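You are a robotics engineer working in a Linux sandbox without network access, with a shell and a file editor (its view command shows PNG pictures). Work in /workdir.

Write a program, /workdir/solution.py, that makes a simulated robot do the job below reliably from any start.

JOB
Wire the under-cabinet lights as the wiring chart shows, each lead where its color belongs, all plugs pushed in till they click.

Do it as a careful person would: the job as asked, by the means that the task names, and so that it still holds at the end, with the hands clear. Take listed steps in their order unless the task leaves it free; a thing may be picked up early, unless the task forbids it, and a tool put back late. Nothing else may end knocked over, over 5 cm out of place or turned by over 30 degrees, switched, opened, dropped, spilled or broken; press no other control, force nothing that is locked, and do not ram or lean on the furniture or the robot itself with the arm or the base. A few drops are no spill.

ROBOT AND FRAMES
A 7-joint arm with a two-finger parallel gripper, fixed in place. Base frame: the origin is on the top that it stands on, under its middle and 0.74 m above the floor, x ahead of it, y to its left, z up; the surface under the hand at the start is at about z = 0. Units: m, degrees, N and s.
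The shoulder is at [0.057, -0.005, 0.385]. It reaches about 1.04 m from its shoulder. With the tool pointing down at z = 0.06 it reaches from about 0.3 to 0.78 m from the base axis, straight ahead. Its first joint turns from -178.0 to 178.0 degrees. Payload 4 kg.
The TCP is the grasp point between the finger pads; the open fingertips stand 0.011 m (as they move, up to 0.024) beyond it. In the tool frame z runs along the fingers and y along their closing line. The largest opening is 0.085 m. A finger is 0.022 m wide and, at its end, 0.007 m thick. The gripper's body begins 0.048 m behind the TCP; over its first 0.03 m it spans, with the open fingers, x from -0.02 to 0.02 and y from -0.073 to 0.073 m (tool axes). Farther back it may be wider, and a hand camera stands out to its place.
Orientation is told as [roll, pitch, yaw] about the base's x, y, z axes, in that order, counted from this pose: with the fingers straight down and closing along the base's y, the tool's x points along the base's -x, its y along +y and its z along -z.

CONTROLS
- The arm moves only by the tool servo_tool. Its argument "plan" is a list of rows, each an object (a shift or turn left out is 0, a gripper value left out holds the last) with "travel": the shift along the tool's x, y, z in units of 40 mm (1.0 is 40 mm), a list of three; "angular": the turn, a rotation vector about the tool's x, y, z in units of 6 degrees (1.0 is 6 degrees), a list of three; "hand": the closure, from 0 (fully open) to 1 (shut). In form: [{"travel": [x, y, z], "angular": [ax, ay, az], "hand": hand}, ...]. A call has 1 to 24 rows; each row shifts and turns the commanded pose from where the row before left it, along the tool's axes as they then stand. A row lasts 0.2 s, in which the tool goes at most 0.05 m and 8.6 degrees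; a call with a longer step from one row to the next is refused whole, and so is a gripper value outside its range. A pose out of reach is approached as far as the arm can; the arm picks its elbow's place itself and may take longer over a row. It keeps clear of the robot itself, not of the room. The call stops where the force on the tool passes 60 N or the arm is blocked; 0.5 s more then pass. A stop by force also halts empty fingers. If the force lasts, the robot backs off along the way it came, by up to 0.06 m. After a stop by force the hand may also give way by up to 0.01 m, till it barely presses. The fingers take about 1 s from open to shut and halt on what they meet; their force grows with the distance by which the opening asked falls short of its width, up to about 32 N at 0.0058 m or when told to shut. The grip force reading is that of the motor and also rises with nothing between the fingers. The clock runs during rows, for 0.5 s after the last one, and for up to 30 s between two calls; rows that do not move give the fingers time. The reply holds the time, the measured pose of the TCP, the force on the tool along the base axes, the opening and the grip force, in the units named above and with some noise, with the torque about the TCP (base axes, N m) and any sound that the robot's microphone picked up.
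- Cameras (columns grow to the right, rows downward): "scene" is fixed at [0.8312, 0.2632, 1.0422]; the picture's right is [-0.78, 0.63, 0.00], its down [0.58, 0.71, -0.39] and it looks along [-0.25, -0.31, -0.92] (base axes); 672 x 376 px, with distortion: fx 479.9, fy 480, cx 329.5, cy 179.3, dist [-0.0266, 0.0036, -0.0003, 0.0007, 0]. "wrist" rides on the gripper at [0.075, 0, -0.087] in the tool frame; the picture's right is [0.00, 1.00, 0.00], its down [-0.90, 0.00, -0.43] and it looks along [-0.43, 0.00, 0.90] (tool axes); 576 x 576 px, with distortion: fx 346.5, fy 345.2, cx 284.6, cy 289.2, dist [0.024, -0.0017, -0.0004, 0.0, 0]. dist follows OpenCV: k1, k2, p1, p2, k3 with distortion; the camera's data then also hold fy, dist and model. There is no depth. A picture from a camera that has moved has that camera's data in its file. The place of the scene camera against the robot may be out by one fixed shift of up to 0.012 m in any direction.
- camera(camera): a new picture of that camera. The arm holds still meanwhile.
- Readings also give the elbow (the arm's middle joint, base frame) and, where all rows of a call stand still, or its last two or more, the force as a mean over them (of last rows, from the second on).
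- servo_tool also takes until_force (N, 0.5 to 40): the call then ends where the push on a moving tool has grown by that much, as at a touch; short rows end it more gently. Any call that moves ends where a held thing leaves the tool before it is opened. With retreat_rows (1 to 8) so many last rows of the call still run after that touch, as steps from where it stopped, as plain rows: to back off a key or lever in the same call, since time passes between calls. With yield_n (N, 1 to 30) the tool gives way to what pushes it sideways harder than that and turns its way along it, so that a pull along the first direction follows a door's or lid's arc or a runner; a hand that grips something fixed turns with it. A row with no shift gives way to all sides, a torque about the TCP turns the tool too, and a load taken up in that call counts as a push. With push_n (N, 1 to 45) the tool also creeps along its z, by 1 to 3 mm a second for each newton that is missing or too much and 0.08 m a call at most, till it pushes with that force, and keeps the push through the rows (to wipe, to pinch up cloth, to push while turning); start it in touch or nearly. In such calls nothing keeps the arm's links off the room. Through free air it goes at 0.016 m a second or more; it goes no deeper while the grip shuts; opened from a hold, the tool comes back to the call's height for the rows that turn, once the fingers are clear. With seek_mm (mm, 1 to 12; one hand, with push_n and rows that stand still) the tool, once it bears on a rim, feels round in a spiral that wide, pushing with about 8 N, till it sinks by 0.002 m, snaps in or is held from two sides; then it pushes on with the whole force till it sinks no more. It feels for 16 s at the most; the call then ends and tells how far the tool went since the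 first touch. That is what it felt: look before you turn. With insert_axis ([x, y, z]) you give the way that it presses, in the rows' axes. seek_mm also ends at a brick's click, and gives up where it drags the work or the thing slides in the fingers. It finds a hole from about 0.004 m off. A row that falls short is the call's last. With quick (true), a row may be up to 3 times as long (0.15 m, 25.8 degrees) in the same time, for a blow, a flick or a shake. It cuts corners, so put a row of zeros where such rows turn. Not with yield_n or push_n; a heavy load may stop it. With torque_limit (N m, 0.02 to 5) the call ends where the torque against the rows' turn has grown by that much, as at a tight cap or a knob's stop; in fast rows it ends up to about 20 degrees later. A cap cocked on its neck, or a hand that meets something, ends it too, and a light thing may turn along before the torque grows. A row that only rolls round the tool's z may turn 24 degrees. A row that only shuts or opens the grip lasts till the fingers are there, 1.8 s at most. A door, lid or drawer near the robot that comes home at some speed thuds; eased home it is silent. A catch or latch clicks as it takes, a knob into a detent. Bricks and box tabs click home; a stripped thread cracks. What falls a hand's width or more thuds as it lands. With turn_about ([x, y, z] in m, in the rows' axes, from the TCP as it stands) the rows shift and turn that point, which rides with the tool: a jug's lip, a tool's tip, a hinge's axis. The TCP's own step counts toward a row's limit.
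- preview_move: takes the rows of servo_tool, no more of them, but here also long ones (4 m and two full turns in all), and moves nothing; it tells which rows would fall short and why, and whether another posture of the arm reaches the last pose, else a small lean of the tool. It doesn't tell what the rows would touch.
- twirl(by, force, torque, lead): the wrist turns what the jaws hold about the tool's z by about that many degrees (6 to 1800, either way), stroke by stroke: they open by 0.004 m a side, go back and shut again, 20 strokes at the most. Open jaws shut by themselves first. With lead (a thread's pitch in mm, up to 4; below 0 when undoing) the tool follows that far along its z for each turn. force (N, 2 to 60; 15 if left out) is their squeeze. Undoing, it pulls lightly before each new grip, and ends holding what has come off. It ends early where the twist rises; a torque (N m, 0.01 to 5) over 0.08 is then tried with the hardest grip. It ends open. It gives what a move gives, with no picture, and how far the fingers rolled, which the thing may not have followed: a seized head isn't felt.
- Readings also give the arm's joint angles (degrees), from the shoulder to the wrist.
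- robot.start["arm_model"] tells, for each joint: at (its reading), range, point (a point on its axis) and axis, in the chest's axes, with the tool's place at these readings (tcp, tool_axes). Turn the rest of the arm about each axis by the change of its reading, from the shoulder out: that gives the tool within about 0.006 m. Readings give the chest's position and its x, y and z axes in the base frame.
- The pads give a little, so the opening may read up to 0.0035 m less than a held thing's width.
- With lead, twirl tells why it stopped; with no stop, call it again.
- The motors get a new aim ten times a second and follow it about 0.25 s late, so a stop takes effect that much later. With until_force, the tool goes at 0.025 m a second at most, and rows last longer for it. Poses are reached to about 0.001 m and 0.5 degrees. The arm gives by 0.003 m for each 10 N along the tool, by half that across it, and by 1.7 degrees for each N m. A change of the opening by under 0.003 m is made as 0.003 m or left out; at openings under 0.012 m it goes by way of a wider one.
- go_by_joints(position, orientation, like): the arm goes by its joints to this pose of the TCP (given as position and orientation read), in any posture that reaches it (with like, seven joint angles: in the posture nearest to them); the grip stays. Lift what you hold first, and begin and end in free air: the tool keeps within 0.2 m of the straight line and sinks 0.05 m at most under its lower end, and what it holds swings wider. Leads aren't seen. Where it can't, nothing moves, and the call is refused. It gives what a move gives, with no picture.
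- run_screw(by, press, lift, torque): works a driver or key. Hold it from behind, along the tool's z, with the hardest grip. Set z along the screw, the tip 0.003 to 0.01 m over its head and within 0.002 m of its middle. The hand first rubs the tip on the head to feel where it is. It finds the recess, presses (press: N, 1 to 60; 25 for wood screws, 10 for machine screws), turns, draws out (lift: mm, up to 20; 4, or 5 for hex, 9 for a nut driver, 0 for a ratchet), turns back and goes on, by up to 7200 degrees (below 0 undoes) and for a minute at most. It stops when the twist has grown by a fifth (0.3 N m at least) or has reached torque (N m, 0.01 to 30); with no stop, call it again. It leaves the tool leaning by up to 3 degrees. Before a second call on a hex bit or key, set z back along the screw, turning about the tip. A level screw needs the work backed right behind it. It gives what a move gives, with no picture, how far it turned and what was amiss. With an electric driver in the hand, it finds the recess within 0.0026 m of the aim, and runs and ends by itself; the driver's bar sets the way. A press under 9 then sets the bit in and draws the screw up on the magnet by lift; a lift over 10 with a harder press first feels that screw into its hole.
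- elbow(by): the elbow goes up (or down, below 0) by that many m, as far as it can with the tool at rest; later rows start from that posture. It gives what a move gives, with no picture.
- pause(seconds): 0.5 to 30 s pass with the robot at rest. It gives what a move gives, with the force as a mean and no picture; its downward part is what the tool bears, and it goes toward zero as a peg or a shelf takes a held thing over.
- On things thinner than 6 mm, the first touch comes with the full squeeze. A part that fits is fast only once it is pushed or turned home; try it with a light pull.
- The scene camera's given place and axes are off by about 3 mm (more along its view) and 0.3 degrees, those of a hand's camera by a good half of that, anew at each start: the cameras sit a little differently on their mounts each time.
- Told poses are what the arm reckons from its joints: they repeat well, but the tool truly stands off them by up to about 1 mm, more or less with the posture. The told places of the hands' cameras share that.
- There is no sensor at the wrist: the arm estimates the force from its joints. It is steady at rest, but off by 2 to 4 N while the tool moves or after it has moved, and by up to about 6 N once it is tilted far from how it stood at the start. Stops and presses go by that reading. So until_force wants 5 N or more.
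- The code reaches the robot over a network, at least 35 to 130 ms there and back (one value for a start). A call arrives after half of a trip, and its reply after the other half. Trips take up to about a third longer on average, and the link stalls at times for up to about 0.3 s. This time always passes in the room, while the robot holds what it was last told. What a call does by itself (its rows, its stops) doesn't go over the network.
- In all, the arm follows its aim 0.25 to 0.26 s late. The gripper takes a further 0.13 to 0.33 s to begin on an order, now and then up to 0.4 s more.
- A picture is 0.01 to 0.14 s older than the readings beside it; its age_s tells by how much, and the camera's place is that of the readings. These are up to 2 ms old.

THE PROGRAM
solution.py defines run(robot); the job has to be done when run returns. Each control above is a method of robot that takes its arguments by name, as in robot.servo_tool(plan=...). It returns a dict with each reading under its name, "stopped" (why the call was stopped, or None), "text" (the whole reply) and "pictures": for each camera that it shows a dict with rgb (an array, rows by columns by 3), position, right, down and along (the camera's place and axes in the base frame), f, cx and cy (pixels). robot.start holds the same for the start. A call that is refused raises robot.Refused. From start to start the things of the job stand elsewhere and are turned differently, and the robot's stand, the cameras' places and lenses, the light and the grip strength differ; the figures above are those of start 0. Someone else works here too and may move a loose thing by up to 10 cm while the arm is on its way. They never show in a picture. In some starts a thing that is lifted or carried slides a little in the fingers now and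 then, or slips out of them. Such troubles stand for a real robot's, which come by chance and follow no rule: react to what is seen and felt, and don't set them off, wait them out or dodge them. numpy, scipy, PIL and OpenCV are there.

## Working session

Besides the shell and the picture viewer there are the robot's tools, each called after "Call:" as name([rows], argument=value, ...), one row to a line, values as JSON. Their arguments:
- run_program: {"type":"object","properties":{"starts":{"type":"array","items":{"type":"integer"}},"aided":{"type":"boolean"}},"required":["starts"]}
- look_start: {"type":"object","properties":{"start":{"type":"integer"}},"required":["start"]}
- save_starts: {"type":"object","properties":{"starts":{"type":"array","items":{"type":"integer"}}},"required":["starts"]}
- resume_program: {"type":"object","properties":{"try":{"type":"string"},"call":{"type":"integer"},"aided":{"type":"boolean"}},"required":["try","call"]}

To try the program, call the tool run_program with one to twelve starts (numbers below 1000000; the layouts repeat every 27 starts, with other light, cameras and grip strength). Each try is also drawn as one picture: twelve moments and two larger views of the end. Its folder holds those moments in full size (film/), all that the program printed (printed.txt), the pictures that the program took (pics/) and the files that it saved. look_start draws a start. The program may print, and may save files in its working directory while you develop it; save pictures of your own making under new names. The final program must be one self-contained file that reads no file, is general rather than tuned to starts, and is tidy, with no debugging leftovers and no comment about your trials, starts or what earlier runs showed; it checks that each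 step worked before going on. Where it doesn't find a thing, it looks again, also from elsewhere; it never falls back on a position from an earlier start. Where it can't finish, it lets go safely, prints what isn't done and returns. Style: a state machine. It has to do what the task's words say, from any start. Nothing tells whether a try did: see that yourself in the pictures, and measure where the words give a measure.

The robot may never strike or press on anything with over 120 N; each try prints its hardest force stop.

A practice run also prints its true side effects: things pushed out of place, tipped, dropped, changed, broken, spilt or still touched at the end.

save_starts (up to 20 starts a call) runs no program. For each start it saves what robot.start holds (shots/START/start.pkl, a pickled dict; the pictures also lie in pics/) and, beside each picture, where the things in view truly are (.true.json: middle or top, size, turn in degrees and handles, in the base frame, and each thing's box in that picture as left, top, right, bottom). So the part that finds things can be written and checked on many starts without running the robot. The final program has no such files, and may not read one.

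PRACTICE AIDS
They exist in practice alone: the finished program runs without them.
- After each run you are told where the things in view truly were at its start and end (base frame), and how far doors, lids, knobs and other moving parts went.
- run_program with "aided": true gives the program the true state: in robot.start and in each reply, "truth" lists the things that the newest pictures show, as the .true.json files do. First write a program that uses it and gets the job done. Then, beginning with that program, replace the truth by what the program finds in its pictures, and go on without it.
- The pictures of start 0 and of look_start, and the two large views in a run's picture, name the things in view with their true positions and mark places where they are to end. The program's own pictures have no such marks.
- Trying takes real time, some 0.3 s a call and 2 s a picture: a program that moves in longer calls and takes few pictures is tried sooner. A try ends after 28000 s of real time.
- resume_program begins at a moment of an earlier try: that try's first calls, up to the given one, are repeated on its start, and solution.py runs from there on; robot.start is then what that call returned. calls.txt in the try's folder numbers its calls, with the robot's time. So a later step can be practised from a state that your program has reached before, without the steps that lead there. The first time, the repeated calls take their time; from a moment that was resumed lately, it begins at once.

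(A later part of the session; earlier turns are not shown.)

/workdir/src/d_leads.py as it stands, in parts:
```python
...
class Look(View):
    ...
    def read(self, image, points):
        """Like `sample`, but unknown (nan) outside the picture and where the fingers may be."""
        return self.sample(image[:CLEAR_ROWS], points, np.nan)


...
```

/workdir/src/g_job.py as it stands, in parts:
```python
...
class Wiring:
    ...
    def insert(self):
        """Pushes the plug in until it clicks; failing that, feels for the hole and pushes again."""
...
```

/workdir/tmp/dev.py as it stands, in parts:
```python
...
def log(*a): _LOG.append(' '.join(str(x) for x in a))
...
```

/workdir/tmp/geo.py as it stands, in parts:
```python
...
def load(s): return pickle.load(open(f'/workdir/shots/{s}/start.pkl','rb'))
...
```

```bash
cd /workdir && cat src/e_arm.py && cat tmp/dev.py && cat tmp/lg.sh
```

```text
# ---------------------------------------------------------------- the arm

def attitude(yaw, lean=0.0, roll=0.0):
    """Tool axes with the camera behind a pin that heads along `yaw`.

    `lean` tips the fingers toward the pin's heading, `roll` turns them about it.
    """
    return turn("z", yaw) @ turn("x", roll) @ turn("y", -lean) @ DOWNWARD


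def swing_and_twist(axes):
    """Splits tool axes into a tilt from straight down and a turn about the vertical."""
    normal = np.cross(-UP, axes[:, 2])
    size = np.linalg.norm(normal)
    swing = normal / max(size, 1e-9) * np.arctan2(size, -axes[2, 2])
    return swing, heading(-(Rotation.from_rotvec(-swing).as_matrix() @ axes)[:, 0])


class Blocked(Exception):
    """A move did not get where it was meant to."""


class Arm:
    """Moves the tool.  A pose is a position and a matrix whose columns are the tool's axes."""

    def __init__(self, robot):
        self.robot = robot
        self.reading = robot.start
        model = robot.start["arm_model"]
        self.shoulder = np.add(robot.start["chest position"], model["point"][0][:2] + [model["point"][1][2]])
        joints = np.array([model["point"][index] for index in (1, 3, 5)] + [model["tcp"]])
        self.upper_arm, self.forearm, self.hand_length = np.linalg.norm(np.diff(joints, axis=0), axis=1)
        self.aim = self.pose              # the pose that the tool was last sent to
        self.heard = ""

    @property
    def pose(self):
        axes = Rotation.from_euler("xyz", self.reading["orientation"], degrees=True).as_matrix()
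        return np.array(self.reading["position"], float), axes @ DOWNWARD

    @property
    def opening(self):
        return self.reading["opening"]

    @property
    def winding(self):
        last_joint = self.reading["joint angles"][6]
        return last_joint + wrap(self.winding_at(*self.aim) - last_joint)

    def wrist(self, position, axes):
        return position - self.hand_length * axes[:, 2] - self.shoulder

    def shortfall(self, position, axes):
        """How far the wrist lies beyond its reach (above 0) or inside it (below 0)."""
        distance = np.linalg.norm(self.wrist(position, axes))
        return distance - np.clip(distance, *WRIST_REACH)

    def strain(self, points):
        """How far points on the table lie outside the ring where an upright hand works at ease."""
        distance = np.linalg.norm(points + (self.hand_length + FINGER_REACH) * UP - self.shoulder, axis=-1)
        return np.abs(distance - np.clip(distance, WRIST_REACH[0] + 0.03, WRIST_REACH[1] - 0.03))

    def winding_at(self, position, axes):
        """The last joint's angle that a pose needs with the elbow upright."""
        return wrap(swing_and_twist(axes)[1] - heading(self.wrist(position, axes)) - 180.0)

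    def posture(self, position, axes):
        """About the joint angles for a pose with the elbow upright."""
        wrist, a, b = self.wrist(position, axes), self.upper_arm, self.forearm
        bend = np.degrees(np.arccos(np.clip((wrist @ wrist - a * a - b * b) / (2 * a * b), -1, 1)))
        tilt = np.degrees(np.arccos(unit(wrist)[2])) - heading([a, 0, 0] + b * direction(bend))
        return [heading(wrist), tilt, 0.0, bend, 0.0, 180.0 - tilt - bend, self.winding_at(position, axes)]

    def within_reach(self, position, axes, pivot):
        """The pose tilted about `pivot` just enough for the wrist to get there."""
        for _ in range(60):
            miss = self.shortfall(position, axes)
            if abs(miss) < 1e-4:
                break
            hinge = unit(np.cross(self.wrist(position, axes), UP))
            tilt = Rotation.from_rotvec(hinge * np.clip(miss / 0.4, -0.03, 0.03)).as_matrix()
            position, axes = pivot + tilt @ (position - pivot), tilt @ axes
        return position, axes

    def course(self, start, goal, sweep, step):
        """Poses along a straight line, over which the last joint turns by about `sweep`."""
        (p0, a0), (p1, a1) = start, goal
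        (s0, t0), (s1, t1) = swing_and_twist(a0), swing_and_twist(a1)
        sweep += wrap(heading(self.wrist(p1, a1)) - heading(self.wrist(p0, a0)))
        twist = sweep + wrap(t1 - t0 - sweep)
        angle = np.hypot(twist, np.degrees(np.linalg.norm(s1 - s0)))
        count = int(np.ceil(max(np.linalg.norm(p1 - p0) / step, angle / 7.0, 1.0)))
        return [(p0 + share * (p1 - p0),
                 Rotation.from_rotvec(s0 + share * (s1 - s0)).as_matrix() @ attitude(t0 + share * twist))
                for share in np.arange(1, count + 1) / count]

    def rows(self, poses):
        rows, (position, axes) = [], self.aim
        for goal, goal_axes in poses:
            spin = Rotation.from_matrix(axes.T @ goal_axes).as_rotvec()
            parts = int(np.ceil(max(np.degrees(np.linalg.norm(spin)) / 8.4, 1.0)))
            shift = (goal - position) / parts
            for _ in range(parts):
                rows.append({"travel": (axes.T @ shift / 0.04).tolist(),
                             "angular": (np.degrees(spin) / parts / 6.0).tolist()})
                axes = axes @ Rotation.from_rotvec(spin / parts).as_matrix()
            position = goal
        return rows

    def note(self, reading):
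        self.reading = reading
        self.heard += str(reading.get("heard", ""))

    def servo(self, rows, **options):
        self.note(self.robot.servo_tool(plan=rows, **options))
        if self.reading["stopped"]:
            self.aim = self.pose
        return self.reading["stopped"]

    def follow(self, path, opening=None, **options):
        rows = self.rows(path) + [dict(STILL)]
        if opening is not None:
            rows[0]["hand"] = 1.0 - opening / FULL_OPENING
        for chunk in np.array_split(rows, -(-len(rows) // 24)):
            if self.servo(list(chunk), **options):
                raise Blocked(self.reading["stopped"])
        self.aim = path[-1]

    def miss(self, goal):
        """How far the tool is from a pose, a degree counting as two millimetres."""
        position, axes = self.pose
        angle = np.degrees(Rotation.from_matrix(axes.T @ goal[1]).magnitude())
        return max(np.linalg.norm(position - goal[0]), 0.002 * angle)

    def move(self, *poses, winding=None, step=0.035, **options):
        """Goes through the poses, tilting where reach needs it; raises Blocked if it ends elsewhere.

        The last joint ends near `winding` (if not given, near where it is).
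        """
        path, start, wound = [], self.aim, self.winding
        for pose in poses:
            near = wound if winding is None or np.allclose(pose[1], start[1]) else winding
            sweep = near + wrap(self.winding_at(*pose) - near) - wound
            path += [self.within_reach(p, a, p) for p, a in self.course(start, pose, sweep, step)]
            start, wound = pose, wound + sweep
        self.follow(path, **options)
        for _ in range(2):
            if self.miss(path[-1]) > 0.002:
                self.aim = self.pose
                self.follow(self.course(self.aim, path[-1], 0.0, 0.005))
        if self.miss(path[-1]) > 0.008:
            self.aim = self.pose
            raise Blocked("the arm fell short")

    def shift(self, offset, **options):
        self.move((self.aim[0] + offset, self.aim[1]), **options)

    def feel(self, offset, force):
        """Shifts slowly until the push has grown by `force`, then eases off.  Tells whether it touched."""
        position, axes = self.aim
        step = max(0.002, np.linalg.norm(offset) / 20)
        path = self.course(self.aim, (position + offset, axes), 0.0, step)
        if self.servo(self.rows(path), until_force=force):
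            return True
        self.aim = path[-1]
        held_back = (self.aim[0] - self.pose[0]) @ unit(offset)
        if held_back > 0.003:
            self.follow([(self.aim[0] - held_back * unit(offset), axes)])
        return held_back > 0.003

    def grip(self, opening):
        self.servo([{"hand": 1.0 - opening / FULL_OPENING}])

    def picture(self, camera="wrist"):
        return self.robot.camera(camera=camera)["pictures"][camera]

    def viewpoint(self, target, distance, yaw, slant, off_axis=20.0):
        """The pose from which the camera sees `target`, `slant` off the vertical."""
        axes = attitude(yaw, slant + off_axis - CAMERA_TILT)
        sight = direction(yaw, slant - 90.0)
        return self.within_reach(target - distance * sight - axes @ CAMERA_SEAT, axes, target)

    def swing(self, position, axes):
        """Goes to a pose in free air by the joints, which also sets the elbow upright."""
        orientation = Rotation.from_matrix(axes @ DOWNWARD).as_euler("xyz", degrees=True)
        try:
            self.note(self.robot.go_by_joints(position=position.tolist(), orientation=orientation.tolist(),
                                              like=[float(angle) for angle in self.posture(position, axes)]))
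        except self.robot.Refused:
            self.move((position, axes), winding=self.winding_at(position, axes))
            return
        self.aim = self.pose
        if self.reading["stopped"]:
            raise Blocked(self.reading["stopped"])

    def travel(self, pose, opening=None):
        """Goes to a pose with an empty hand; far ways lead through free air above the board."""
        (start, start_axes), (goal, axes) = self.aim, pose
        if np.linalg.norm((goal - start)[:2]) > 0.2 or Rotation.from_matrix(start_axes.T @ axes).magnitude() > 0.6:
            if start[2] < FREE_Z - 0.01:
                self.shift(UP * (FREE_Z - start[2]))
            above = np.r_[goal[:2], max(goal[2], FREE_Z)]
            self.swing(*self.within_reach(above, axes, above))
            if goal[2] >= FREE_Z and opening is None:
                return
        start, start_axes = self.aim
        poses = [pose]
        if np.linalg.norm((goal - start)[:2]) > 0.02:
            if start[2] < LOW_Z:
                poses.insert(0, (np.r_[start[:2], LOW_Z], start_axes))
            if goal[2] < LOW_Z:
                poses.insert(-1, (np.r_[goal[:2], LOW_Z], axes))
        self.move(*poses, opening=opening)



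# ======== DEV HARNESS
import pickle, time, traceback
np.set_printoptions(precision=4,suppress=True,linewidth=200)
_LOG=[]; _PICS=[]
def log(*a): _LOG.append(' '.join(str(x) for x in a))
class _Proxy:
    def __init__(s,r): s._r=r; s.start=r.start; s.Refused=r.Refused; s.n=0
    def __getattr__(s,k):
        f=getattr(s._r,k)
        def g(**kw):
            try: r=f(**kw)
            except s.Refused as e: log('    refused',k,str(e)[:200]); raise
            s.n+=1
            if k=='camera':
                _PICS.append(r['pictures'][kw['camera']]); log('    pic',len(_PICS)-1,'call',s.n,list(r) if len(_PICS)==1 else '')
            else:
                log('    call',s.n,k,len(kw.get('plan',[])),{a:b for a,b in kw.items() if a in('until_force','seek_mm')},'t',r['t'],'pos',r['position'],'F',r['wrist_force'],'op',r['opening'],'j',[round(x) for x in r['joint angles']],r.get('heard',''),(r['stopped'] or '')[:150])
            return r
        return g
def _desc(w):
    o=''
    if w.end is not None:
        p=w.end.plug; o+=f' {p.colour} {np.round(w.board.to_local(p.centre)*1000,1)} yaw {wrap(p.yaw-w.board.yaw):.0f} rise {np.degrees(np.arcsin(p.axis[2])):.0f} sc {p.score*100:.0f} -> {w.socket}'
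    return o
def _plain(v):
    if isinstance(v,dict): return {k:_plain(x) for k,x in v.items()}
    if hasattr(v,'__dataclass_fields__'): return {k:_plain(x) for k,x in vars(v).items() if k!='room'}
    return v
def _wrap(name):
    f=getattr(Wiring,name)
    def g(self):
        t=time.process_time(); log('>',name)
        if name in('lift','carry','insert'): self.arm.picture(); _HAND.append((name,len(_PICS)-1,_plain(self.hold),self.link[0],self.arm.opening))
        try: r=f(self)
        except (Blocked,self.robot.Refused) as e: log('!',name,repr(e)[:200]); raise
        o=''
        if name=='calibrate': o=f'{np.round(self.mount*1000,1)}'
        if name in('choose_second_end','inspect') or name=='choose' and r!=self.choose_second_end: o=_desc(self)
        if name=='choose_second_end' and self.end: o+=f' bend {self.end.bend:.0f} off {None if self.spot is None else np.round((self.board.to_local(self.end.plug.centre)-self.board.to_local(self.spot))[:2]*1000)}'
        if name=='lay': o=f'{self.socket} spot {np.round(self.board.to_local(self.spot)[:2]*1000)}'
        if name in('inspect','tow') and self.grasp: o+=f' cost {self.grasp.cost:.2f} op {self.grasp.opening*1000:.0f} low {lowest(self.grasp.pose,self.grasp.opening)*1000:.1f} at {np.round(self.board.to_local(self.grasp.pose[0])[:2]*1000)}'
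        if name in('take','align') and self.hold: o=f'{np.round(self.hold.centre*1000,1)} {self.hold.lean:.1f} op {self.arm.opening*1000:.1f}'
        if name=='check': o=str([None if a is None else round(float(a)*1000,1) for a in getattr(self,'report',[])])
        nxt=getattr(r,'__name__',None); _FLOW.append(name+'>'+str(nxt))
        log('<',name,o,'=>',nxt,f'cpu {time.process_time()-t:.1f}')
        _STATES.append((name,self.robot.n,len(_PICS),pickle.dumps({k:_plain(v) for k,v in vars(self).items() if k in('board','mount','seated','end','socket','hold','grasp','spot','link')})))
        return r
    g.__name__=name; setattr(Wiring,name,g)
_FLOW=[]; _HAND=[]
_STATES=[]
for _n in 'find_board calibrate take_survey choose choose_second_end inspect take lift lay carry insert unplug tow put_down check finish recover reseat'.split():
    if hasattr(Wiring,_n): _wrap(_n)
def run(robot):
    w=Wiring(_Proxy(robot))
    try: (globals().get('experiment') or Wiring.run)(w)
    except Exception: log(traceback.format_exc()); print(traceback.format_exc()[-600:])
    print('seated',len(w.seated),'calls',w.robot.n,'t',w.arm.reading['t'],'mishaps',w.mishaps,'seeks',sum('seek_mm' in l for l in _LOG),'refused',sum('refused' in l for l in _LOG),'pops',sum(' pop' in l for l in _LOG),{k:v for k,v in Counter(_FLOW).items() if k not in 'find_board>calibrate calibrate>take_survey take_survey>choose choose>inspect choose>choose_second_end choose_second_end>inspect inspect>take take>carry take>lift lift>lay lay>insert carry>insert insert>take_survey take_survey>check check>finish finish>None tow>take_survey'.split()})
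    open('log.txt','w').write('\n'.join(_LOG)+'\n')
    pickle.dump(dict(pics=_PICS,states=_STATES,hand=_HAND),open('dev.pkl','wb'))
#!/bin/bash
# state-level log
for d in "$@"; do echo "== $d"; grep -E "^< |^[A-Za-z<].*(Error|Blocked)|^!" /workdir/runs/$d/log.txt | grep -vE "^< (take_survey|find_board|carry|lift  => lay|choose  => choose_second|insert  => take_survey)" | sed -E 's/np.float64//g; s/ cpu [0-9.]+//; s/([0-9]\.[0-9])[0-9]{2,}/\1/g; s/ +/ /g' | cut -c1-170; done
```

```bash
cd /workdir && tmp/lg.sh 020_start12 | head -90
```

```text
== 020_start12
< calibrate [-0.3 -1.1 3.4 -2. -1.6 0.2] => take_survey
< choose yellow [59.2 55.6 8. ] yaw -172 rise -0 sc 83 -> None => inspect
< inspect yellow [58.4 56.7 6.5] yaw -173 rise -0 sc 90 -> None cost 0.04 op 25 low 1.1 at [60. 57.] => take
< take [-1.4 0. 19.3] -0.2 op 12.9 => lift
< lay puck 1 spot [124. 306.] => insert
< choose_second_end yellow [128.4 311.3 8. ] yaw -55 rise -0 sc 85 -> splitter 1 bend 21 off [5. 5.] => inspect
< inspect yellow [127.7 312.4 6.5] yaw -55 rise 0 sc 90 -> splitter 1 cost 0.04 op 25 low 1.1 at [127. 311.] => take
< take [-2.6 0. 18.3] -0.2 op 13.2 => carry
< choose red [-256.2 132.4 8. ] yaw -161 rise -0 sc 83 -> splitter 1 => inspect
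< inspect red [-257.6 133.7 6.5] yaw -159 rise -0 sc 91 -> splitter 1 cost 0.00 op 25 low 1.1 at [-256. 133.] => take
< take [-1.3 0. 19.8] 0.0 op 12.9 => lift
< lay dimmer OUT spot [ 65. 297.] => insert
< choose_second_end red [ 59. 306.3 8. ] yaw -56 rise -0 sc 82 -> splitter IN bend 44 off [-6. 10.] => inspect
< inspect red [ 58. 307.5 6.5] yaw -57 rise -0 sc 91 -> splitter IN cost 0.00 op 25 low 1.1 at [ 57. 306.] => take
< take [-1.9 -0. 18.9] 0.0 op 12.9 => carry
< choose blue [-321. 198.2 8. ] yaw -167 rise -0 sc 84 -> splitter IN => inspect
< inspect blue [-322.1 198.8 6.5] yaw -167 rise -0 sc 92 -> splitter IN cost 0.40 op 25 low 1.1 at [-316. 197.] => take
< take [-0.6 0. 22.3] 14.2 op 13.2 => lift
< lay sensor OUT spot [-50. 280.] => insert
< insert => put_down
< put_down => take_survey
< choose blue [-198.1 89. 8. ] yaw 88 rise -0 sc 83 -> sensor OUT => inspect
< inspect blue [-198.4 88.2 6.5] yaw 87 rise -0 sc 89 -> sensor OUT cost 0.00 op 25 low 1.1 at [-199. 90.] => take
< take [-1.5 0. 18.8] 0.0 op 12.9 => carry
< insert => put_down
< put_down => take_survey
< choose blue [-259.5 75.3 8. ] yaw 98 rise -0 sc 83 -> sensor OUT => inspect
< inspect blue [-260.1 74.8 6.5] yaw 99 rise -0 sc 88 -> sensor OUT cost 0.00 op 25 low 1.1 at [-260. 76.] => take
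< take [-1.6 0. 18.8] 0.0 op 12.9 => carry
< insert => put_down
< put_down => take_survey
< choose yellow [421.7 153. 8. ] yaw 3 rise -0 sc 87 -> sensor OUT => inspect
< inspect yellow [422.6 154. 6.5] yaw 3 rise -0 sc 84 -> sensor OUT cost 0.77 op 25 low 1.1 at [416. 154.] => take
< take [-1.7 -0. 21.2] 13.7 op 13.2 => lift
< lay splitter 2 spot [305. 297.] => insert
< choose_second_end yellow [295.5 303.3 8. ] yaw -50 rise 0 sc 86 -> puck 2 bend 26 off [-9. 7.] => inspect
< inspect yellow [295.9 305.3 6.5] yaw -50 rise -0 sc 91 -> puck 2 cost 0.77 op 25 low 1.1 at [292. 300.] => take
< take [-1.2 -0. 21.7] 13.9 op 13.2 => carry
< choose black [-441.1 45.7 8. ] yaw -175 rise 0 sc 81 -> puck 2 => inspect
< inspect black [-443. 46. 6.5] yaw -174 rise -0 sc 86 -> puck 2 => take_survey
< choose yellow [353.9 207.1 8. ] yaw 0 rise -0 sc 87 -> puck 2 => inspect
< inspect yellow [355.9 207.9 6.5] yaw -0 rise -0 sc 82 -> puck 2 cost 0.95 op 25 low 1.1 at [346. 208.] => take
< take [-2.1 0. 23.5] 20.8 op 13.2 => lift
< lay splitter 3 spot [375. 280.] => insert
< choose_second_end yellow [376.7 272.3 8. ] yaw -36 rise 0 sc 82 -> puck 3 bend 40 off [ 2. -8.] => inspect
< inspect yellow [377.5 274.4 6.5] yaw -38 rise 0 sc 90 -> puck 3 cost 0.95 op 25 low 1.1 at [370. 268.] => take
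< take [-1.3 -0. 22.5] 21.1 op 13.2 => carry
< choose black [-441.9 45.5 8. ] yaw -174 rise 0 sc 80 -> puck 3 => inspect
< inspect black [-443.2 46.1 6.5] yaw -174 rise -0 sc 85 -> puck 3 => take_survey
< choose blue [-37.2 330.7 8. ] yaw -14 rise -0 sc 83 -> puck 3 => inspect
< inspect blue [-37.1 331.3 6.5] yaw -12 rise -0 sc 92 -> puck 3 cost 0.00 op 25 low 1.1 at [-39. 331.] => take
< take [-0.7 0. 18.4] 0.2 op 12.9 => lift
< lay sensor OUT spot [-13. 253.] => insert
< choose_second_end blue [-46.5 261.4 8. ] yaw -25 rise -0 sc 82 -> dimmer SENSOR bend 69 off [-34. 9.] => inspect
< inspect blue [-46.5 261.6 6.5] yaw -25 rise -0 sc 91 -> dimmer SENSOR cost 0.00 op 25 low 1.1 at [-48. 261.] => take
< take [-1.4 0. 19. ] -0.2 op 12.9 => carry
< insert => put_down
< put_down => take_survey
< choose_second_end blue [-100.9 88.4 8. ] yaw 69 rise -0 sc 86 -> dimmer SENSOR bend 167 off [60. 23.] => inspect
< inspect blue [-99.3 89.3 6.5] yaw 66 rise -0 sc 90 -> dimmer SENSOR cost 0.00 op 25 low 1.1 at [-100. 91.] => take
< take [-1.8 0. 20.2] 0.0 op 12.9 => carry
< insert => put_down
< put_down => take_survey
< choose_second_end blue [-104.1 85.3 8. ] yaw 70 rise -0 sc 87 -> dimmer SENSOR bend 170 off [57. 20.] => inspect
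< inspect blue [-100.4 87.1 6.5] yaw 67 rise -0 sc 89 -> dimmer SENSOR cost 0.00 op 25 low 1.1 at [-101. 88.] => take
< take [-1.1 0. 19.1] -0.1 op 13.2 => carry
< insert => put_down
< put_down => take_survey
< choose_second_end blue [-105.3 85.1 8. ] yaw 70 rise -0 sc 86 -> dimmer SENSOR bend 168 off [55. 19.] => unplug
< unplug => lift
< lay sensor OUT spot [-50. 280.] => insert
< choose_second_end blue [-50.5 270.6 8. ] yaw -38 rise 0 sc 81 -> dimmer SENSOR bend 56 off [-0. -9.] => inspect
< inspect blue [-49.9 271.4 6.5] yaw -39 rise -0 sc 90 -> dimmer SENSOR cost 0.00 op 25 low 1.1 at [-51. 270.] => take
< take [-1.6 0. 19.1] 0.1 op 13.2 => carry
< insert => put_down
< put_down => take_survey
< choose_second_end blue [-106.8 83.1 8. ] yaw 71 rise -0 sc 84 -> dimmer SENSOR bend 171 off [53. 18.] => inspect
< inspect blue [-103.2 85.4 6.5] yaw 68 rise -0 sc 90 -> dimmer SENSOR cost 0.00 op 25 low 1.1 at [-104. 87.] => take
< take [-1.9 -0. 19.1] -0.2 op 12.9 => carry
< insert => put_down
< put_down => take_survey
< choose_second_end blue [-104.6 85.4 8. ] yaw 69 rise -0 sc 85 -> dimmer SENSOR bend 169 off [55. 20.] => inspect
< inspect blue [-105.3 84.9 6.5] yaw 68 rise -0 sc 89 -> dimmer SENSOR cost 0.00 op 25 low 1.1 at [-106. 86.] => take
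< take [-1.6 0. 20.1] 0.2 op 13.2 => carry
< insert => put_down
< put_down => take_survey
< choose_second_end blue [-108.6 83.3 8. ] yaw 71 rise -0 sc 85 -> dimmer SENSOR bend 171 off [51. 18.] => unplug
< unplug => lift
< lay sensor OUT spot [-50. 280.] => insert
```

```bash
cd /workdir && awk '/^> insert/{f=1} f{print} /^< insert/{f=0}' runs/020_start12/log.txt | sed -E 's/servo_tool //; s/ j \[[^]]*\]//' | cut -c1-220 | head -90
```

```text
> insert
    pic 12 call 40 
    call 41 5 {} t 90.0 pos [0.4598, -0.0995, 0.0509] F [1.8, 0.8, 0.1] op 0.0129  
    call 42 20 {'until_force': 25.0} t 94.0 pos [0.4488, -0.1091, 0.0513] F [1.1, 1.7, 0.3] op 0.0132 snap stopped in row 17: the force on the tool changed by as much as was asked; the commanded pose now lies on the row'
    call 43 1 {} t 95.2 pos [0.4495, -0.1105, 0.0513] F [0.1, -1.2, 0.4] op 0.024  
    call 44 3 {} t 96.4 pos [0.4492, -0.1105, 0.0907] F [-0.8, -0.7, -2.3] op 0.024  
< insert  => take_survey cpu 0.0
> insert
    pic 18 call 62 
    call 63 5 {} t 134.4 pos [0.3762, -0.015, 0.0503] F [0.2, 1.0, -0.7] op 0.0132  
    call 64 20 {'until_force': 25.0} t 138.3 pos [0.3656, -0.025, 0.0506] F [0.8, 2.0, 0.5] op 0.0132 snap stopped in row 17: the force on the tool changed by as much as was asked; the commanded pose now lies on the row'
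    call 65 1 {} t 139.5 pos [0.3656, -0.025, 0.0506] F [0.4, 0.9, 0.3] op 0.024  
    call 66 3 {} t 140.7 pos [0.3664, -0.0282, 0.091] F [-0.9, -2.2, -1.4] op 0.024  
< insert  => take_survey cpu 0.0
> insert
    pic 24 call 86 
    call 87 5 {} t 198.9 pos [0.5151, -0.1554, 0.0515] F [-0.9, 0.9, 0.1] op 0.0129  
    call 88 20 {'until_force': 25.0} t 202.9 pos [0.5052, -0.166, 0.0515] F [1.9, 1.2, -2.0] op 0.0129 snap stopped in row 17: the force on the tool changed by as much as was asked; the commanded pose now lies on the row
    call 89 1 {} t 204.1 pos [0.5047, -0.1659, 0.0521] F [0.0, -0.8, -2.2] op 0.024  
    call 90 3 {} t 205.3 pos [0.5045, -0.1665, 0.0919] F [-0.9, -0.8, -1.0] op 0.024  
< insert  => take_survey cpu 0.0
> insert
    pic 30 call 108 
    call 109 5 {} t 240.4 pos [0.4031, -0.0424, 0.0513] F [-1.1, -0.2, 1.1] op 0.0132  
    call 110 20 {'until_force': 25.0} t 244.2 pos [0.3922, -0.0525, 0.0509] F [1.3, 2.0, 0.4] op 0.0132 snap stopped in row 16: the force on the tool changed by as much as was asked; the commanded pose now lies on the ro
    call 111 1 {} t 245.3 pos [0.3921, -0.0525, 0.0509] F [0.3, 0.9, 0.6] op 0.024  
    call 112 3 {} t 246.5 pos [0.3909, -0.0531, 0.0917] F [-1.6, -0.1, -0.9] op 0.024  
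< insert  => take_survey cpu 0.0
> insert
    pic 36 call 131 
    call 132 4 {} t 302.6 pos [0.6248, -0.2508, 0.0544] F [-0.1, -0.5, -0.3] op 0.0129  
    call 133 20 {'until_force': 25.0} t 307.0 pos [0.6131, -0.262, 0.0543] F [0.9, 0.4, -0.9] op 0.0129  stopped in row 19: the force on the tool changed by as much as was asked; the commanded pose now lies on the row's 
    call 134 6 {} t 308.8 pos [0.629, -0.2456, 0.0544] F [-1.5, -2.0, 1.7] op 0.0129  
    call 135 4 {} t 310.2 pos [0.6246, -0.2519, 0.0539] F [-0.5, 0.1, 1.4] op 0.0129  
    call 136 20 {'until_force': 6.0} t 312.4 pos [0.6163, -0.2605, 0.053] F [-3.1, -0.4, 1.1] op 0.0129  stopped in row 8: the force on the tool changed by as much as was asked; the commanded pose now lies on the row's l
    call 137 2 {'seek_mm': 6.0} t 329.8 pos [0.6137, -0.2624, 0.054] F [-3.8, 11.1, 3.6] op 0.0129  
    call 138 6 {} t 331.5 pos [0.6292, -0.2572, 0.0544] F [-1.3, -0.5, -1.9] op 0.0132  
    call 139 4 {} t 332.9 pos [0.6297, -0.2463, 0.0534] F [-2.5, -0.9, -0.9] op 0.0132  
< insert  => put_down cpu 0.0
> insert
    pic 42 call 160 
    call 161 4 {} t 368.7 pos [0.6208, -0.2547, 0.0509] F [-0.2, 0.4, -1.8] op 0.0129  
    call 162 20 {'until_force': 25.0} t 372.8 pos [0.6118, -0.2639, 0.0518] F [-0.4, 2.3, -0.8] op 0.0129  stopped in row 17: the force on the tool changed by as much as was asked; the commanded pose now lies on the row'
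    call 163 6 {} t 374.6 pos [0.626, -0.249, 0.0518] F [-2.3, -1.3, 0.3] op 0.0129  
    call 164 4 {} t 375.9 pos [0.6208, -0.255, 0.0502] F [-0.7, -0.3, -1.6] op 0.0129  
    call 165 20 {'until_force': 6.0} t 378.2 pos [0.6142, -0.262, 0.0513] F [0.3, -0.9, -1.6] op 0.0129  stopped in row 8: the force on the tool changed by as much as was asked; the commanded pose now lies on the row's l
    call 166 2 {'seek_mm': 6.0} t 387.2 pos [0.611, -0.2639, 0.0524] F [0.5, -0.3, -2.0] op 0.0129  stopped in row 2: it sank and bears again, or is held from two sides; the commanded pose is now the measured one
    call 167 6 {} t 389.0 pos [0.6255, -0.2485, 0.0528] F [-1.4, -0.7, -0.1] op 0.0129  
< insert  => put_down cpu 0.0
> insert
    pic 48 call 188 
    call 189 4 {} t 425.1 pos [0.6205, -0.2554, 0.0509] F [0.2, -0.9, -0.3] op 0.0129  
    call 190 20 {'until_force': 25.0} t 429.2 pos [0.6116, -0.2638, 0.0518] F [1.1, -0.8, -0.8] op 0.0129  stopped in row 18: the force on the tool changed by as much as was asked; the commanded pose now lies on the row'
    call 191 6 {} t 431.0 pos [0.6263, -0.2495, 0.0517] F [-2.7, -1.0, 0.1] op 0.0132  
    call 192 4 {} t 432.4 pos [0.621, -0.2546, 0.0504] F [-0.8, -0.3, -0.9] op 0.0132  
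    call 193 20 {'until_force': 6.0} t 434.7 pos [0.6139, -0.2619, 0.0518] F [-0.5, 0.3, -1.9] op 0.0132  stopped in row 9: the force on the tool changed by as much as was asked; the commanded pose now lies on the row's 
    call 194 2 {'seek_mm': 6.0} t 444.7 pos [0.6109, -0.2641, 0.0524] F [1.7, 0.7, -2.0] op 0.0129  stopped in row 2: it sank and bears again, or is held from two sides; the commanded pose is now the measured one
    call 195 6 {} t 446.5 pos [0.6258, -0.2488, 0.0524] F [-0.4, -1.0, 0.2] op 0.0129  
< insert  => put_down cpu 0.0
> insert
    pic 54 call 220 
    call 221 5 {} t 512.0 pos [0.3498, 0.0186, 0.0519] F [0.6, 0.7, -0.7] op 0.0132  
    call 222 20 {'until_force': 25.0} t 516.3 pos [0.3387, 0.0068, 0.0527] F [1.3, 2.1, -0.4] op 0.0132 snap stopped in row 19: the force on the tool changed by as much as was asked; the commanded pose now lies on the ro
    call 223 1 {} t 517.5 pos [0.3385, 0.0067, 0.0526] F [0.4, 1.0, -0.7] op 0.024  
    call 224 3 {} t 518.7 pos [0.3439, 0.0123, 0.092] F [-0.6, -0.7, -1.1] op 0.024  
< insert  => take_survey cpu 0.0
> insert
    pic 60 call 241 
    call 242 5 {} t 556.2 pos [0.2663, 0.1015, 0.0525] F [0.3, 0.0, -0.1] op 0.0132  
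    call 243 20 {'until_force': 25.0} t 560.4 pos [0.2566, 0.0892, 0.053] F [1.2, 2.1, -0.7] op 0.0132 snap stopped in row 18: the force on the tool changed by as much as was asked; the commanded pose now lies on the row
    call 244 1 {} t 561.6 pos [0.2565, 0.0892, 0.053] F [0.4, 1.2, -0.7] op 0.024  
    call 245 3 {} t 562.8 pos [0.2664, 0.0902, 0.0921] F [0.0, 0.9, -1.7] op 0.024  
< insert  => take_survey cpu 0.0
> insert
    pic 70 call 274 
    call 275 5 {} t 640.4 pos [0.3233, 0.0482, 0.054] F [2.1, 0.2, 0.1] op 0.0129  
    call 276 20 {'until_force': 25.0} t 644.4 pos [0.313, 0.0378, 0.0539] F [2.0, 2.8, -1.0] op 0.0129 snap stopped in row 17: the force on the tool changed by as much as was asked; the commanded pose now lies on the row
    call 277 1 {} t 645.8 pos [0.3129, 0.0378, 0.0538] F [1.2, 1.7, -1.0] op 0.024  
    call 278 3 {} t 647.0 pos [0.3216, 0.0468, 0.0922] F [-0.4, -0.6, -2.6] op 0.024  
< insert  => take_survey cpu 0.0
> insert
    pic 76 call 296 
    call 297 5 {} t 685.0 pos [0.1957, 0.1746, 0.0522] F [-0.5, 1.8, 0.9] op 0.0132  
    call 298 21 {'until_force': 25.0} t 689.2 pos [0.1853, 0.1641, 0.0532] F [0.9, 1.7, 1.0] op 0.0132 snap stopped in row 18: the force on the tool changed by as much as was asked; the commanded pose now lies on the row
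    call 299 1 {} t 690.4 pos [0.1853, 0.164, 0.0532] F [0.0, 1.1, 0.8] op 0.024  
    call 300 3 {} t 691.6 pos [0.1945, 0.173, 0.0909] F [-1.0, 0.5, 0.5] op 0.024  
< insert  => take_survey cpu 0.0
> insert
    pic 86 call 329 
    call 330 4 {} t 766.8 pos [0.6203, -0.2549, 0.0496] F [-0.7, -1.1, -0.9] op 0.0129  
```

```bash
cd /workdir && cat > tmp/ins.py <<'E'
import sys,re,pickle,numpy as np
sys.path.insert(0,'/workdir')
for run in sys.argv[1:]:
    L=open(f'/workdir/runs/{run}/log.txt').read().split('\n')
    d=pickle.load(open(f'/workdir/runs/{run}/dev.pkl','rb'))
    st=[pickle.loads(s[3]) for s in d['states'] if s[0]=='insert']
    k=-1;on=False
    print('==',run)
    for l in L:
        if l.startswith('> insert'): on=True;k+=1;o=[];continue
        if on and (l.startswith('< insert') or l.startswith('!')):
            on=False
            if k<len(st): print(k,st[k]['link'][0],st[k]['socket'],' | '.join(o))
            continue
        if on and 'call' in l and 'pos' in l and k<len(st):
            b=st[k]['board']; 
            p=np.array(eval(re.search(r'pos (\[[^]]*\])',l).group(1)))
            F=np.array(eval(re.search(r' F (\[[^]]*\])',l).group(1)))
            yaw=np.radians(b['yaw']); u=np.array([np.cos(yaw),np.sin(yaw),0]); 
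            n=np.array([-np.sin(yaw),np.cos(yaw),0])
            if not o: p0=p; o.append('c'+l.split()[1]); continue
            if 'until_force' in l or 'seek' in l:
                dd=(p-p0)*1000
                o.append(f"{'seek' if 'seek' in l else re.search(r'until_force.: ([0-9.]+)',l).group(1)} n{dd@n:.1f} u{dd@u:.1f} z{dd[2]:.1f} {'SNAP' if 'snap' in l else ''}")
E
python tmp/ins.py 020_start12 020_start3 020_start24
```

```text
== 020_start12
0 yellow puck 1 c41 | 25.0 n14.6 u1.0 z0.4 SNAP
1 yellow splitter 1 c63 | 25.0 n14.6 u0.4 z0.3 SNAP
2 red dimmer OUT c87 | 25.0 n14.5 u-0.5 z0.0 SNAP
3 red splitter IN c109 | 25.0 n14.8 u0.6 z-0.4 SNAP
4 blue sensor OUT c132 | 25.0 n16.2 u0.4 z-0.1  | 6.0 n12.9 u-0.8 z-1.4  | seek n16.1 u-0.3 z-0.4 
5 blue sensor OUT c161 | 25.0 n12.9 u-0.1 z0.9  | 6.0 n9.8 u-0.5 z0.4  | seek n13.4 u0.4 z1.5 
6 blue sensor OUT c189 | 25.0 n12.2 u0.4 z0.9  | 6.0 n9.3 u0.1 z0.9  | seek n12.9 u0.7 z1.5 
7 yellow splitter 2 c221 | 25.0 n16.2 u-0.5 z0.8 SNAP
8 yellow puck 2 c242 | 25.0 n15.6 u-1.8 z0.5 SNAP
9 yellow splitter 3 c275 | 25.0 n14.6 u-0.1 z-0.1 SNAP
10 yellow puck 3 c297 | 25.0 n14.8 u-0.1 z1.0 SNAP
11 blue sensor OUT c330 | 25.0 n20.5 u-0.4 z1.3 SNAP
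12 blue dimmer SENSOR c351 | 25.0 n14.0 u-0.1 z0.6  | 6.0 n12.0 u-0.4 z-0.1  | seek n15.1 u0.5 z0.9 
13 blue dimmer SENSOR c379 | 25.0 n13.7 u0.4 z-0.2  | 6.0 n10.5 u-0.1 z-0.6  | seek n13.8 u0.5 z0.2 
14 blue dimmer SENSOR c407 | 25.0 n13.6 u-0.8 z0.8  | 6.0 n7.9 u-1.3 z0.3  | seek n14.8 u-0.9 z1.7 
15 blue sensor OUT c437 | 25.0 n19.7 u0.5 z-0.1 SNAP
16 blue dimmer SENSOR c458 | 25.0 n14.1 u0.2 z0.5  | 6.0 n11.8 u-0.2 z0.1  | seek n15.3 u0.7 z1.1 
17 blue dimmer SENSOR c486 | 25.0 n12.8 u0.1 z1.1  | 6.0 n6.4 u0.5 z-0.2  | seek n14.0 u0.4 z1.6 
18 blue dimmer SENSOR c516 | 25.0 n14.3 u-0.1 z-0.3  | 6.0 n11.0 u-0.3 z-0.3  | seek n15.6 u-0.1 z0.3 
19 blue sensor OUT c545 | 25.0 n16.2 u-0.8 z0.1  | 6.0 n10.0 u-1.3 z-0.4  | seek n16.7 u-0.8 z0.7 
20 blue sensor OUT c573 | 25.0 n12.1 u0.6 z1.3  | 6.0 n9.8 u-0.1 z1.3  | seek n13.9 u1.1 z2.7 
21 blue sensor OUT c603 | 25.0 n10.9 u1.1 z1.6  | 6.0 n8.4 u0.8 z1.2  | seek n11.6 u2.7 z3.2 
22 blue sensor OUT c676 | 25.0 n13.2 u0.5 z1.6  | 6.0 n12.7 u0.2 z1.2  | seek n14.5 u0.4 z2.2 
23 black driver OUT c775 | 25.0 n15.1 u-0.4 z0.4 SNAP
24 black dimmer IN c796 | 25.0 n17.0 u-1.0 z0.7 SNAP
25 blue sensor OUT c820 | 25.0 n15.1 u-0.2 z1.0  | 6.0 n8.5 u-0.6 z0.3  | seek n15.3 u0.2 z1.3 
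== 020_start3
0 black driver OUT c40 | 25.0 n14.9 u0.6 z-0.8 SNAP
1 black dimmer IN c61 | 25.0 n17.5 u-0.9 z1.9 SNAP
2 blue sensor OUT c86 | 25.0 n18.7 u0.7 z-0.1 SNAP
3 blue dimmer SENSOR c106 | 25.0 n28.6 u-2.3 z0.8  | 6.0 n28.2 u0.3 z-0.2  | seek n28.7 u-6.4 z1.2 
4 blue sensor OUT c144 | 25.0 n16.9 u0.5 z0.8  | 6.0 n10.4 u0.2 z0.2  | seek n16.3 u0.5 z1.1 
5 blue sensor OUT c172 | 25.0 n6.4 u1.0 z1.2  | 6.0 n7.4 u-0.5 z-1.3  | seek n20.5 u-0.9 z-0.7 SNAP
6 blue sensor OUT c196 | 25.0 n15.8 u-1.9 z-0.6  | 6.0 n12.3 u-2.6 z-1.1  | seek n20.3 u-2.4 z-0.9 
7 blue sensor OUT c225 | 25.0 n18.5 u0.4 z-0.2 SNAP
8 blue dimmer SENSOR c246 | 25.0 n20.9 u0.2 z0.1 SNAP
9 yellow puck 1 c269 | 25.0 n16.2 u-0.8 z0.0 SNAP
10 yellow splitter 1 c290 | 25.0 n17.3 u-0.9 z1.9 SNAP
11 yellow puck 1 c354 | 25.0 n16.3 u-0.6 z1.0 SNAP
12 yellow splitter 1 c376 | 25.0 n13.8 u0.3 z1.4  | 6.0 n10.7 u0.6 z0.6  | seek n18.9 u-0.6 z0.2 SNAP
13 yellow splitter 2 c405 | 25.0 n17.3 u0.3 z0.8 SNAP
14 yellow puck 2 c426 | 25.0 n17.3 u0.5 z1.1 SNAP
15 red dimmer OUT c451 | 25.0 n16.3 u-0.7 z-0.1 SNAP
16 red splitter IN c472 | 25.0 n17.2 u-0.9 z0.8 SNAP
17 yellow puck 3 c506 | 25.0 n17.0 u-0.7 z0.8 SNAP
18 yellow splitter 3 c527 | 25.0 n15.6 u-0.5 z-0.3 SNAP
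== 020_start24
0 black dimmer IN c41 | 25.0 n17.9 u0.4 z0.8 SNAP
1 black driver OUT c63 | 25.0 n18.6 u0.7 z0.7 SNAP
2 yellow splitter 1 c87 | 25.0 n17.2 u0.2 z0.6 SNAP
3 yellow puck 1 c108 | 25.0 n18.1 u0.8 z-0.7 SNAP
4 blue dimmer SENSOR c132 | 25.0 n20.9 u-0.9 z-1.1 SNAP
5 blue sensor OUT c154 | 25.0 n21.0 u1.0 z0.1 SNAP
6 red splitter IN c188 | 25.0 n17.9 u-0.1 z0.6 SNAP
7 red dimmer OUT c209 | 25.0 n18.1 u0.1 z-0.2 SNAP
8 yellow puck 2 c255 | 25.0 n16.6 u-0.2 z0.0 SNAP
9 yellow splitter 2 c275 | 25.0 n16.7 u0.4 z-0.6 SNAP
10 yellow puck 3 c300 | 25.0 n17.7 u0.4 z1.0 SNAP
11 yellow splitter 3 c321 | 25.0 n18.1 u-0.2 z0.5 SNAP
```

```bash
cd /workdir && cat tmp/lib.py && cat src/c_board.py && ls runs/020_start12 && ls shots | head -50
```

```text
import pickle,time,json,glob,sys,os
exec(''.join(open(f).read() for f in sorted(glob.glob('/workdir/src/[a-f]_*.py'))))
np.set_printoptions(precision=4,suppress=True,linewidth=200)
def data(s):
    D=pickle.load(open(f'/workdir/data/{s}.pkl','rb')); D['B']=Board(*D['board']); return D
def rect(view,board,ur,nr,z,res):
    u,n=np.meshgrid(np.arange(ur[0],ur[1],res),np.arange(nr[0],nr[1],res))
    return view.sample(view.rgb,board.to_base(np.dstack([u,n,0*u+z])))
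def save(ims,cols,name='tmp/a.png'):
    ims=list(ims); h=max(i.shape[0] for i in ims); w=max(i.shape[1] for i in ims)
    ims=[cv2.copyMakeBorder(np.ascontiguousarray(i),0,h-i.shape[0],0,w-i.shape[1],0) for i in ims]
    while len(ims)%cols: ims.append(ims[0]*0)
    cv2.imwrite('/workdir/'+name,np.vstack([np.hstack(ims[i:i+cols]) for i in range(0,len(ims),cols)])[...,::-1])
ALL=sorted(int(os.path.basename(f)[:-4]) for f in glob.glob('/workdir/data/*.pkl'))
class Run:
    def __init__(s,name):
        s.dir=glob.glob(f'/workdir/runs/*{name}')[-1]
        D=pickle.load(open(s.dir+'/dev.pkl','rb')); s.pics=D['pics']; s.hand=D.get('hand')
        s.states=[(a,b,c,pickle.loads(d)) for a,b,c,d in D['states']]
        st=[x for x in s.states if x[0]=='calibrate'] or s.states
        s.B=Board(**st[-1][3]['board']); s.mount=st[-1][3]['mount']
    def look(s,i): return Look(s.pics[i],s.mount,s.B)
def overlay(look,plug,zoom=5,half=40,cover=False):
    c=np.round(look.project(plug.centre)).astype(int); 
    im=look.rgb if not cover else np.repeat((look.cover[plug.colour]*255).astype(np.uint8)[...,None],3,2)
    im=cv2.getRectSubPix(np.ascontiguousarray(im),(2*half+1,2*half+1),(float(c[0]),float(c[1])))
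    im=cv2.resize(im,None,fx=zoom,fy=zoom,interpolation=cv2.INTER_CUBIC)
    for part in (BODY,BOOT,rod((0.013,0.00275),(0.013+PIN_LENGTHS[plug.colour],0.00275))):
        p=((look.project(plug.place(part))-c+half+0.5)*zoom-0.5)
        cv2.polylines(im,[cv2.convexHull((p*8).astype(np.int32))],True,(0,255,0),1,cv2.LINE_AA,3)
    return im
def tool_pose(look):
    """approximate tool pose from the told camera"""
    p=look.picture; r,d,a=(np.array(p[k]) for k in('right','down','along'))
    t=np.radians(CAMERA_TILT); A=np.array([-np.cos(t)*d-np.sin(t)*a,r,-np.sin(t)*d+np.cos(t)*a]).T
    return np.array(p['position'])-A@CAMERA_SEAT,A
# ---------------------------------------------------------------- the board

@dataclass
class Board:
    x: float
    y: float
    yaw: float
    z: float = 0.0

    @property
    def along(self):
        return direction(self.yaw)

    @property
    def out(self):
        return direction(self.yaw - 90.0)

    @property
    def inward_yaw(self):
        return wrap(self.yaw + 90.0)

    def to_base(self, local):
        return np.asarray(local) @ np.array([self.along, self.out, UP]) + [self.x, self.y, self.z]

    def to_local(self, point):
        return (np.asarray(point) - [self.x, self.y, self.z]) @ np.array([self.along, self.out, UP]).T

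    def socket(self, name):
        return self.to_base([SOCKETS[name], 0.0, SOCKET_Z])


def board_pattern(step):
    """Points on the units and the wood round them, with the lightness and warmth due there."""
    points, looks = [], []
    for u0, u1, n0, n1, z, lightness, warmth in UNIT_TOPS:
        for u in np.linspace(u0 + 0.003, u1 - 0.003, int((u1 - u0) / step) + 2):
            for n in np.linspace(n0 + 0.003, n1 - 0.003, int((n1 - n0) / step) + 2):
                points.append((u, n, z))
                looks.append((lightness, warmth))
    wood = [(u, n, 0.0) for u in np.arange(-0.39, 0.43, 2 * step) for n in (0.025, 0.07, 0.12)]
    wood += [(u, -0.004, BOARD_Z) for u in (-0.045, 0.04, 0.24, 0.32, 0.34, 0.415) for _ in range(3)]
    return np.array(points + wood), np.array(looks + [(0.0, 0.22)] * len(wood))


def tone(view):
    """Lightness and warmth of each pixel."""
    rgb = cv2.GaussianBlur(view.rgb.astype(np.float32), (0, 0), 1.0) + 12.0
    return np.dstack([np.log(rgb.mean(2) / 160.0),
                      (rgb[..., 0] - rgb[..., 2]) / (rgb[..., 0] + rgb[..., 2])])


def board_scores(views, tones, poses, pattern):
    """How well each pose (x, y, yaw) explains the views, 1 at best."""
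    points, looks = pattern
    c, s = np.cos(np.radians(poses[:, 2:])), np.sin(np.radians(poses[:, 2:]))
    placed = np.stack([poses[:, :1] + points[:, 0] * c + points[:, 1] * s,
                       poses[:, 1:2] + points[:, 0] * s - points[:, 1] * c,
                       points[:, 2] + 0 * c], -1)
    seen = np.concatenate([v.sample(t, placed, np.nan) for v, t in zip(views, tones)], 1)
    due = np.tile(looks, (len(views), 1))
    valid = np.isfinite(seen)
    count = np.maximum(valid.sum(1, keepdims=True), 1)
    seen, due = np.where(valid, seen, 0.0), due * valid
    seen = (seen - seen.sum(1, keepdims=True) / count) * valid
    due = (due - due.sum(1, keepdims=True) / count) * valid
    match = (seen * due).sum(1) / np.sqrt((seen ** 2).sum(1) * (due ** 2).sum(1) + 0.05)
    return match.mean(1) * np.minimum(1.0, count[:, 0, 0] / (0.6 * len(points)))


def refine_board(views, pose):
    tones, pattern = [tone(v) for v in views], board_pattern(0.008)
    steps = np.array(list(itertools.product((-1, 0, 1), repeat=3)))
    pose = np.array(pose, float)
    for size in (0.012, 0.012, 0.006, 0.006, 0.003, 0.003, 0.0015, 0.0015):
        poses = pose + steps * [size, size, size * 120]
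        scores = board_scores(views, tones, poses, pattern)
        pose = poses[scores.argmax()]
    return Board(*pose), float(scores.max())


def search_board(view):
    """The best pose of the board in one view, tried round everything blue."""
    shades = tone(view)
    rows, columns = np.nonzero(shades[..., 1] < -0.15)
    if len(rows) == 0:
        return None, 0.0
    spots = view.on_level(np.c_[columns, rows], UNIT_TOPS[1][4])[:, :2]
    spots = np.unique(np.round(spots[np.hypot(*spots.T) < 1.1] / 0.02), axis=0) * 0.02
    if len(spots) == 0:
        return None, 0.0
    pattern, found = board_pattern(0.03), []
    for yaw in np.arange(0.0, 360.0, 3.0):
        shift = Board(0.0, 0.0, yaw).to_base([SOCKETS["sensor OUT"], -0.025, 0.0])[:2]
        poses = np.c_[spots - shift, np.full(len(spots), yaw)]
        scores = board_scores([view], [shades], poses, pattern)
        found.append((scores.max(), tuple(poses[scores.argmax()])))
    return max((refine_board([view], pose) for _, pose in sorted(found)[-4:]), key=lambda f: f[1])


def find_hole(view, board, name, reach):
    """Pixel of a socket's dark hole within `reach` of where it is expected, or None."""
    step = 0.0004
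    span = np.arange(-reach - 0.007, reach + 0.007, step)
    across, up = np.meshgrid(span, span)
    face = board.socket(name) + across[..., None] * board.along + up[..., None] * UP
    pixels = view.project(face)
    if pixels.min() < 0 or pixels[..., 0].max() > view.rgb.shape[1] or pixels[..., 1].max() > CLEAR_ROWS:
        return None
    patch = np.log(view.sample(view.rgb.max(2).astype(np.float32), face) + 10.0)
    radius = 0.0018 if "sensor" in name.lower() else 0.0028
    gap = np.hypot(*np.mgrid[-16:17, -16:17]) * step
    core, ring = gap < 0.8 * radius, (gap > radius + 0.0012) & (gap < 0.0064)
    inner = cv2.filter2D(patch, -1, core / core.sum())
    around = cv2.filter2D(patch, -1, ring / ring.sum())
    spread = np.sqrt(np.maximum(cv2.filter2D(patch ** 2, -1, ring / ring.sum()) - around ** 2, 0))
    contrast = (around - inner - 1.5 * spread)[16:-16, 16:-16]
    if contrast.max() < 0.2:
        return None
    row, column = np.array(np.unravel_index(contrast.argmax(), contrast.shape)) + 16
    near = np.hypot(across - span[column], up - span[row]) < radius + 0.0012
    dark = np.clip(np.exp(around[row, column]) * 0.85 - np.exp(patch), 0, None) * near
    return view.project((face * dark[..., None]).sum((0, 1)) / dark.sum())


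def fit_sockets(pictures, board, mount, reach):
    """Fits the board's pose and the camera's seat to the holes seen.  Also gives the holes that agree."""
    seen = []
    for index, picture in enumerate(pictures):
        for name in SOCKETS:
            pixel = find_hole(View(picture, mount), board, name, reach)
            if pixel is not None:
                seen.append((index, name, pixel))
    if len(seen) < 4:
        return board, mount, []

    def misses(x):
        trial, views = Board(*x[:4]), [View(p, x[4:]) for p in pictures]
        return np.array([views[i].project(trial.socket(name)) - pixel for i, name, pixel in seen])

    def residuals(x):
        return np.r_[misses(x).ravel() / 0.5, x[3] / 0.001, x[4:7] / 0.002, x[7:] / 0.003]

    x = np.r_[board.x, board.y, board.yaw, board.z, mount]
    for softness in (8.0, 1.5):
        x = least_squares(residuals, x, loss="cauchy", f_scale=softness,
                          x_scale=[0.001, 0.001, 0.1] + [0.001] * 7).x
    agreeing = [name for (_, name, _), miss in zip(seen, misses(x)) if np.hypot(*miss) < 2.0]
    return Board(*x[:4]), x[4:], agreeing


calls.txt
dev.pkl
film
film.png
log.txt
pics
printed.txt
solution.py
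0
1
10
11
12
13
14
15
16
17
18
19
2
20
21
22
23
24
25
26
3
4
5
6
7
8
9
```

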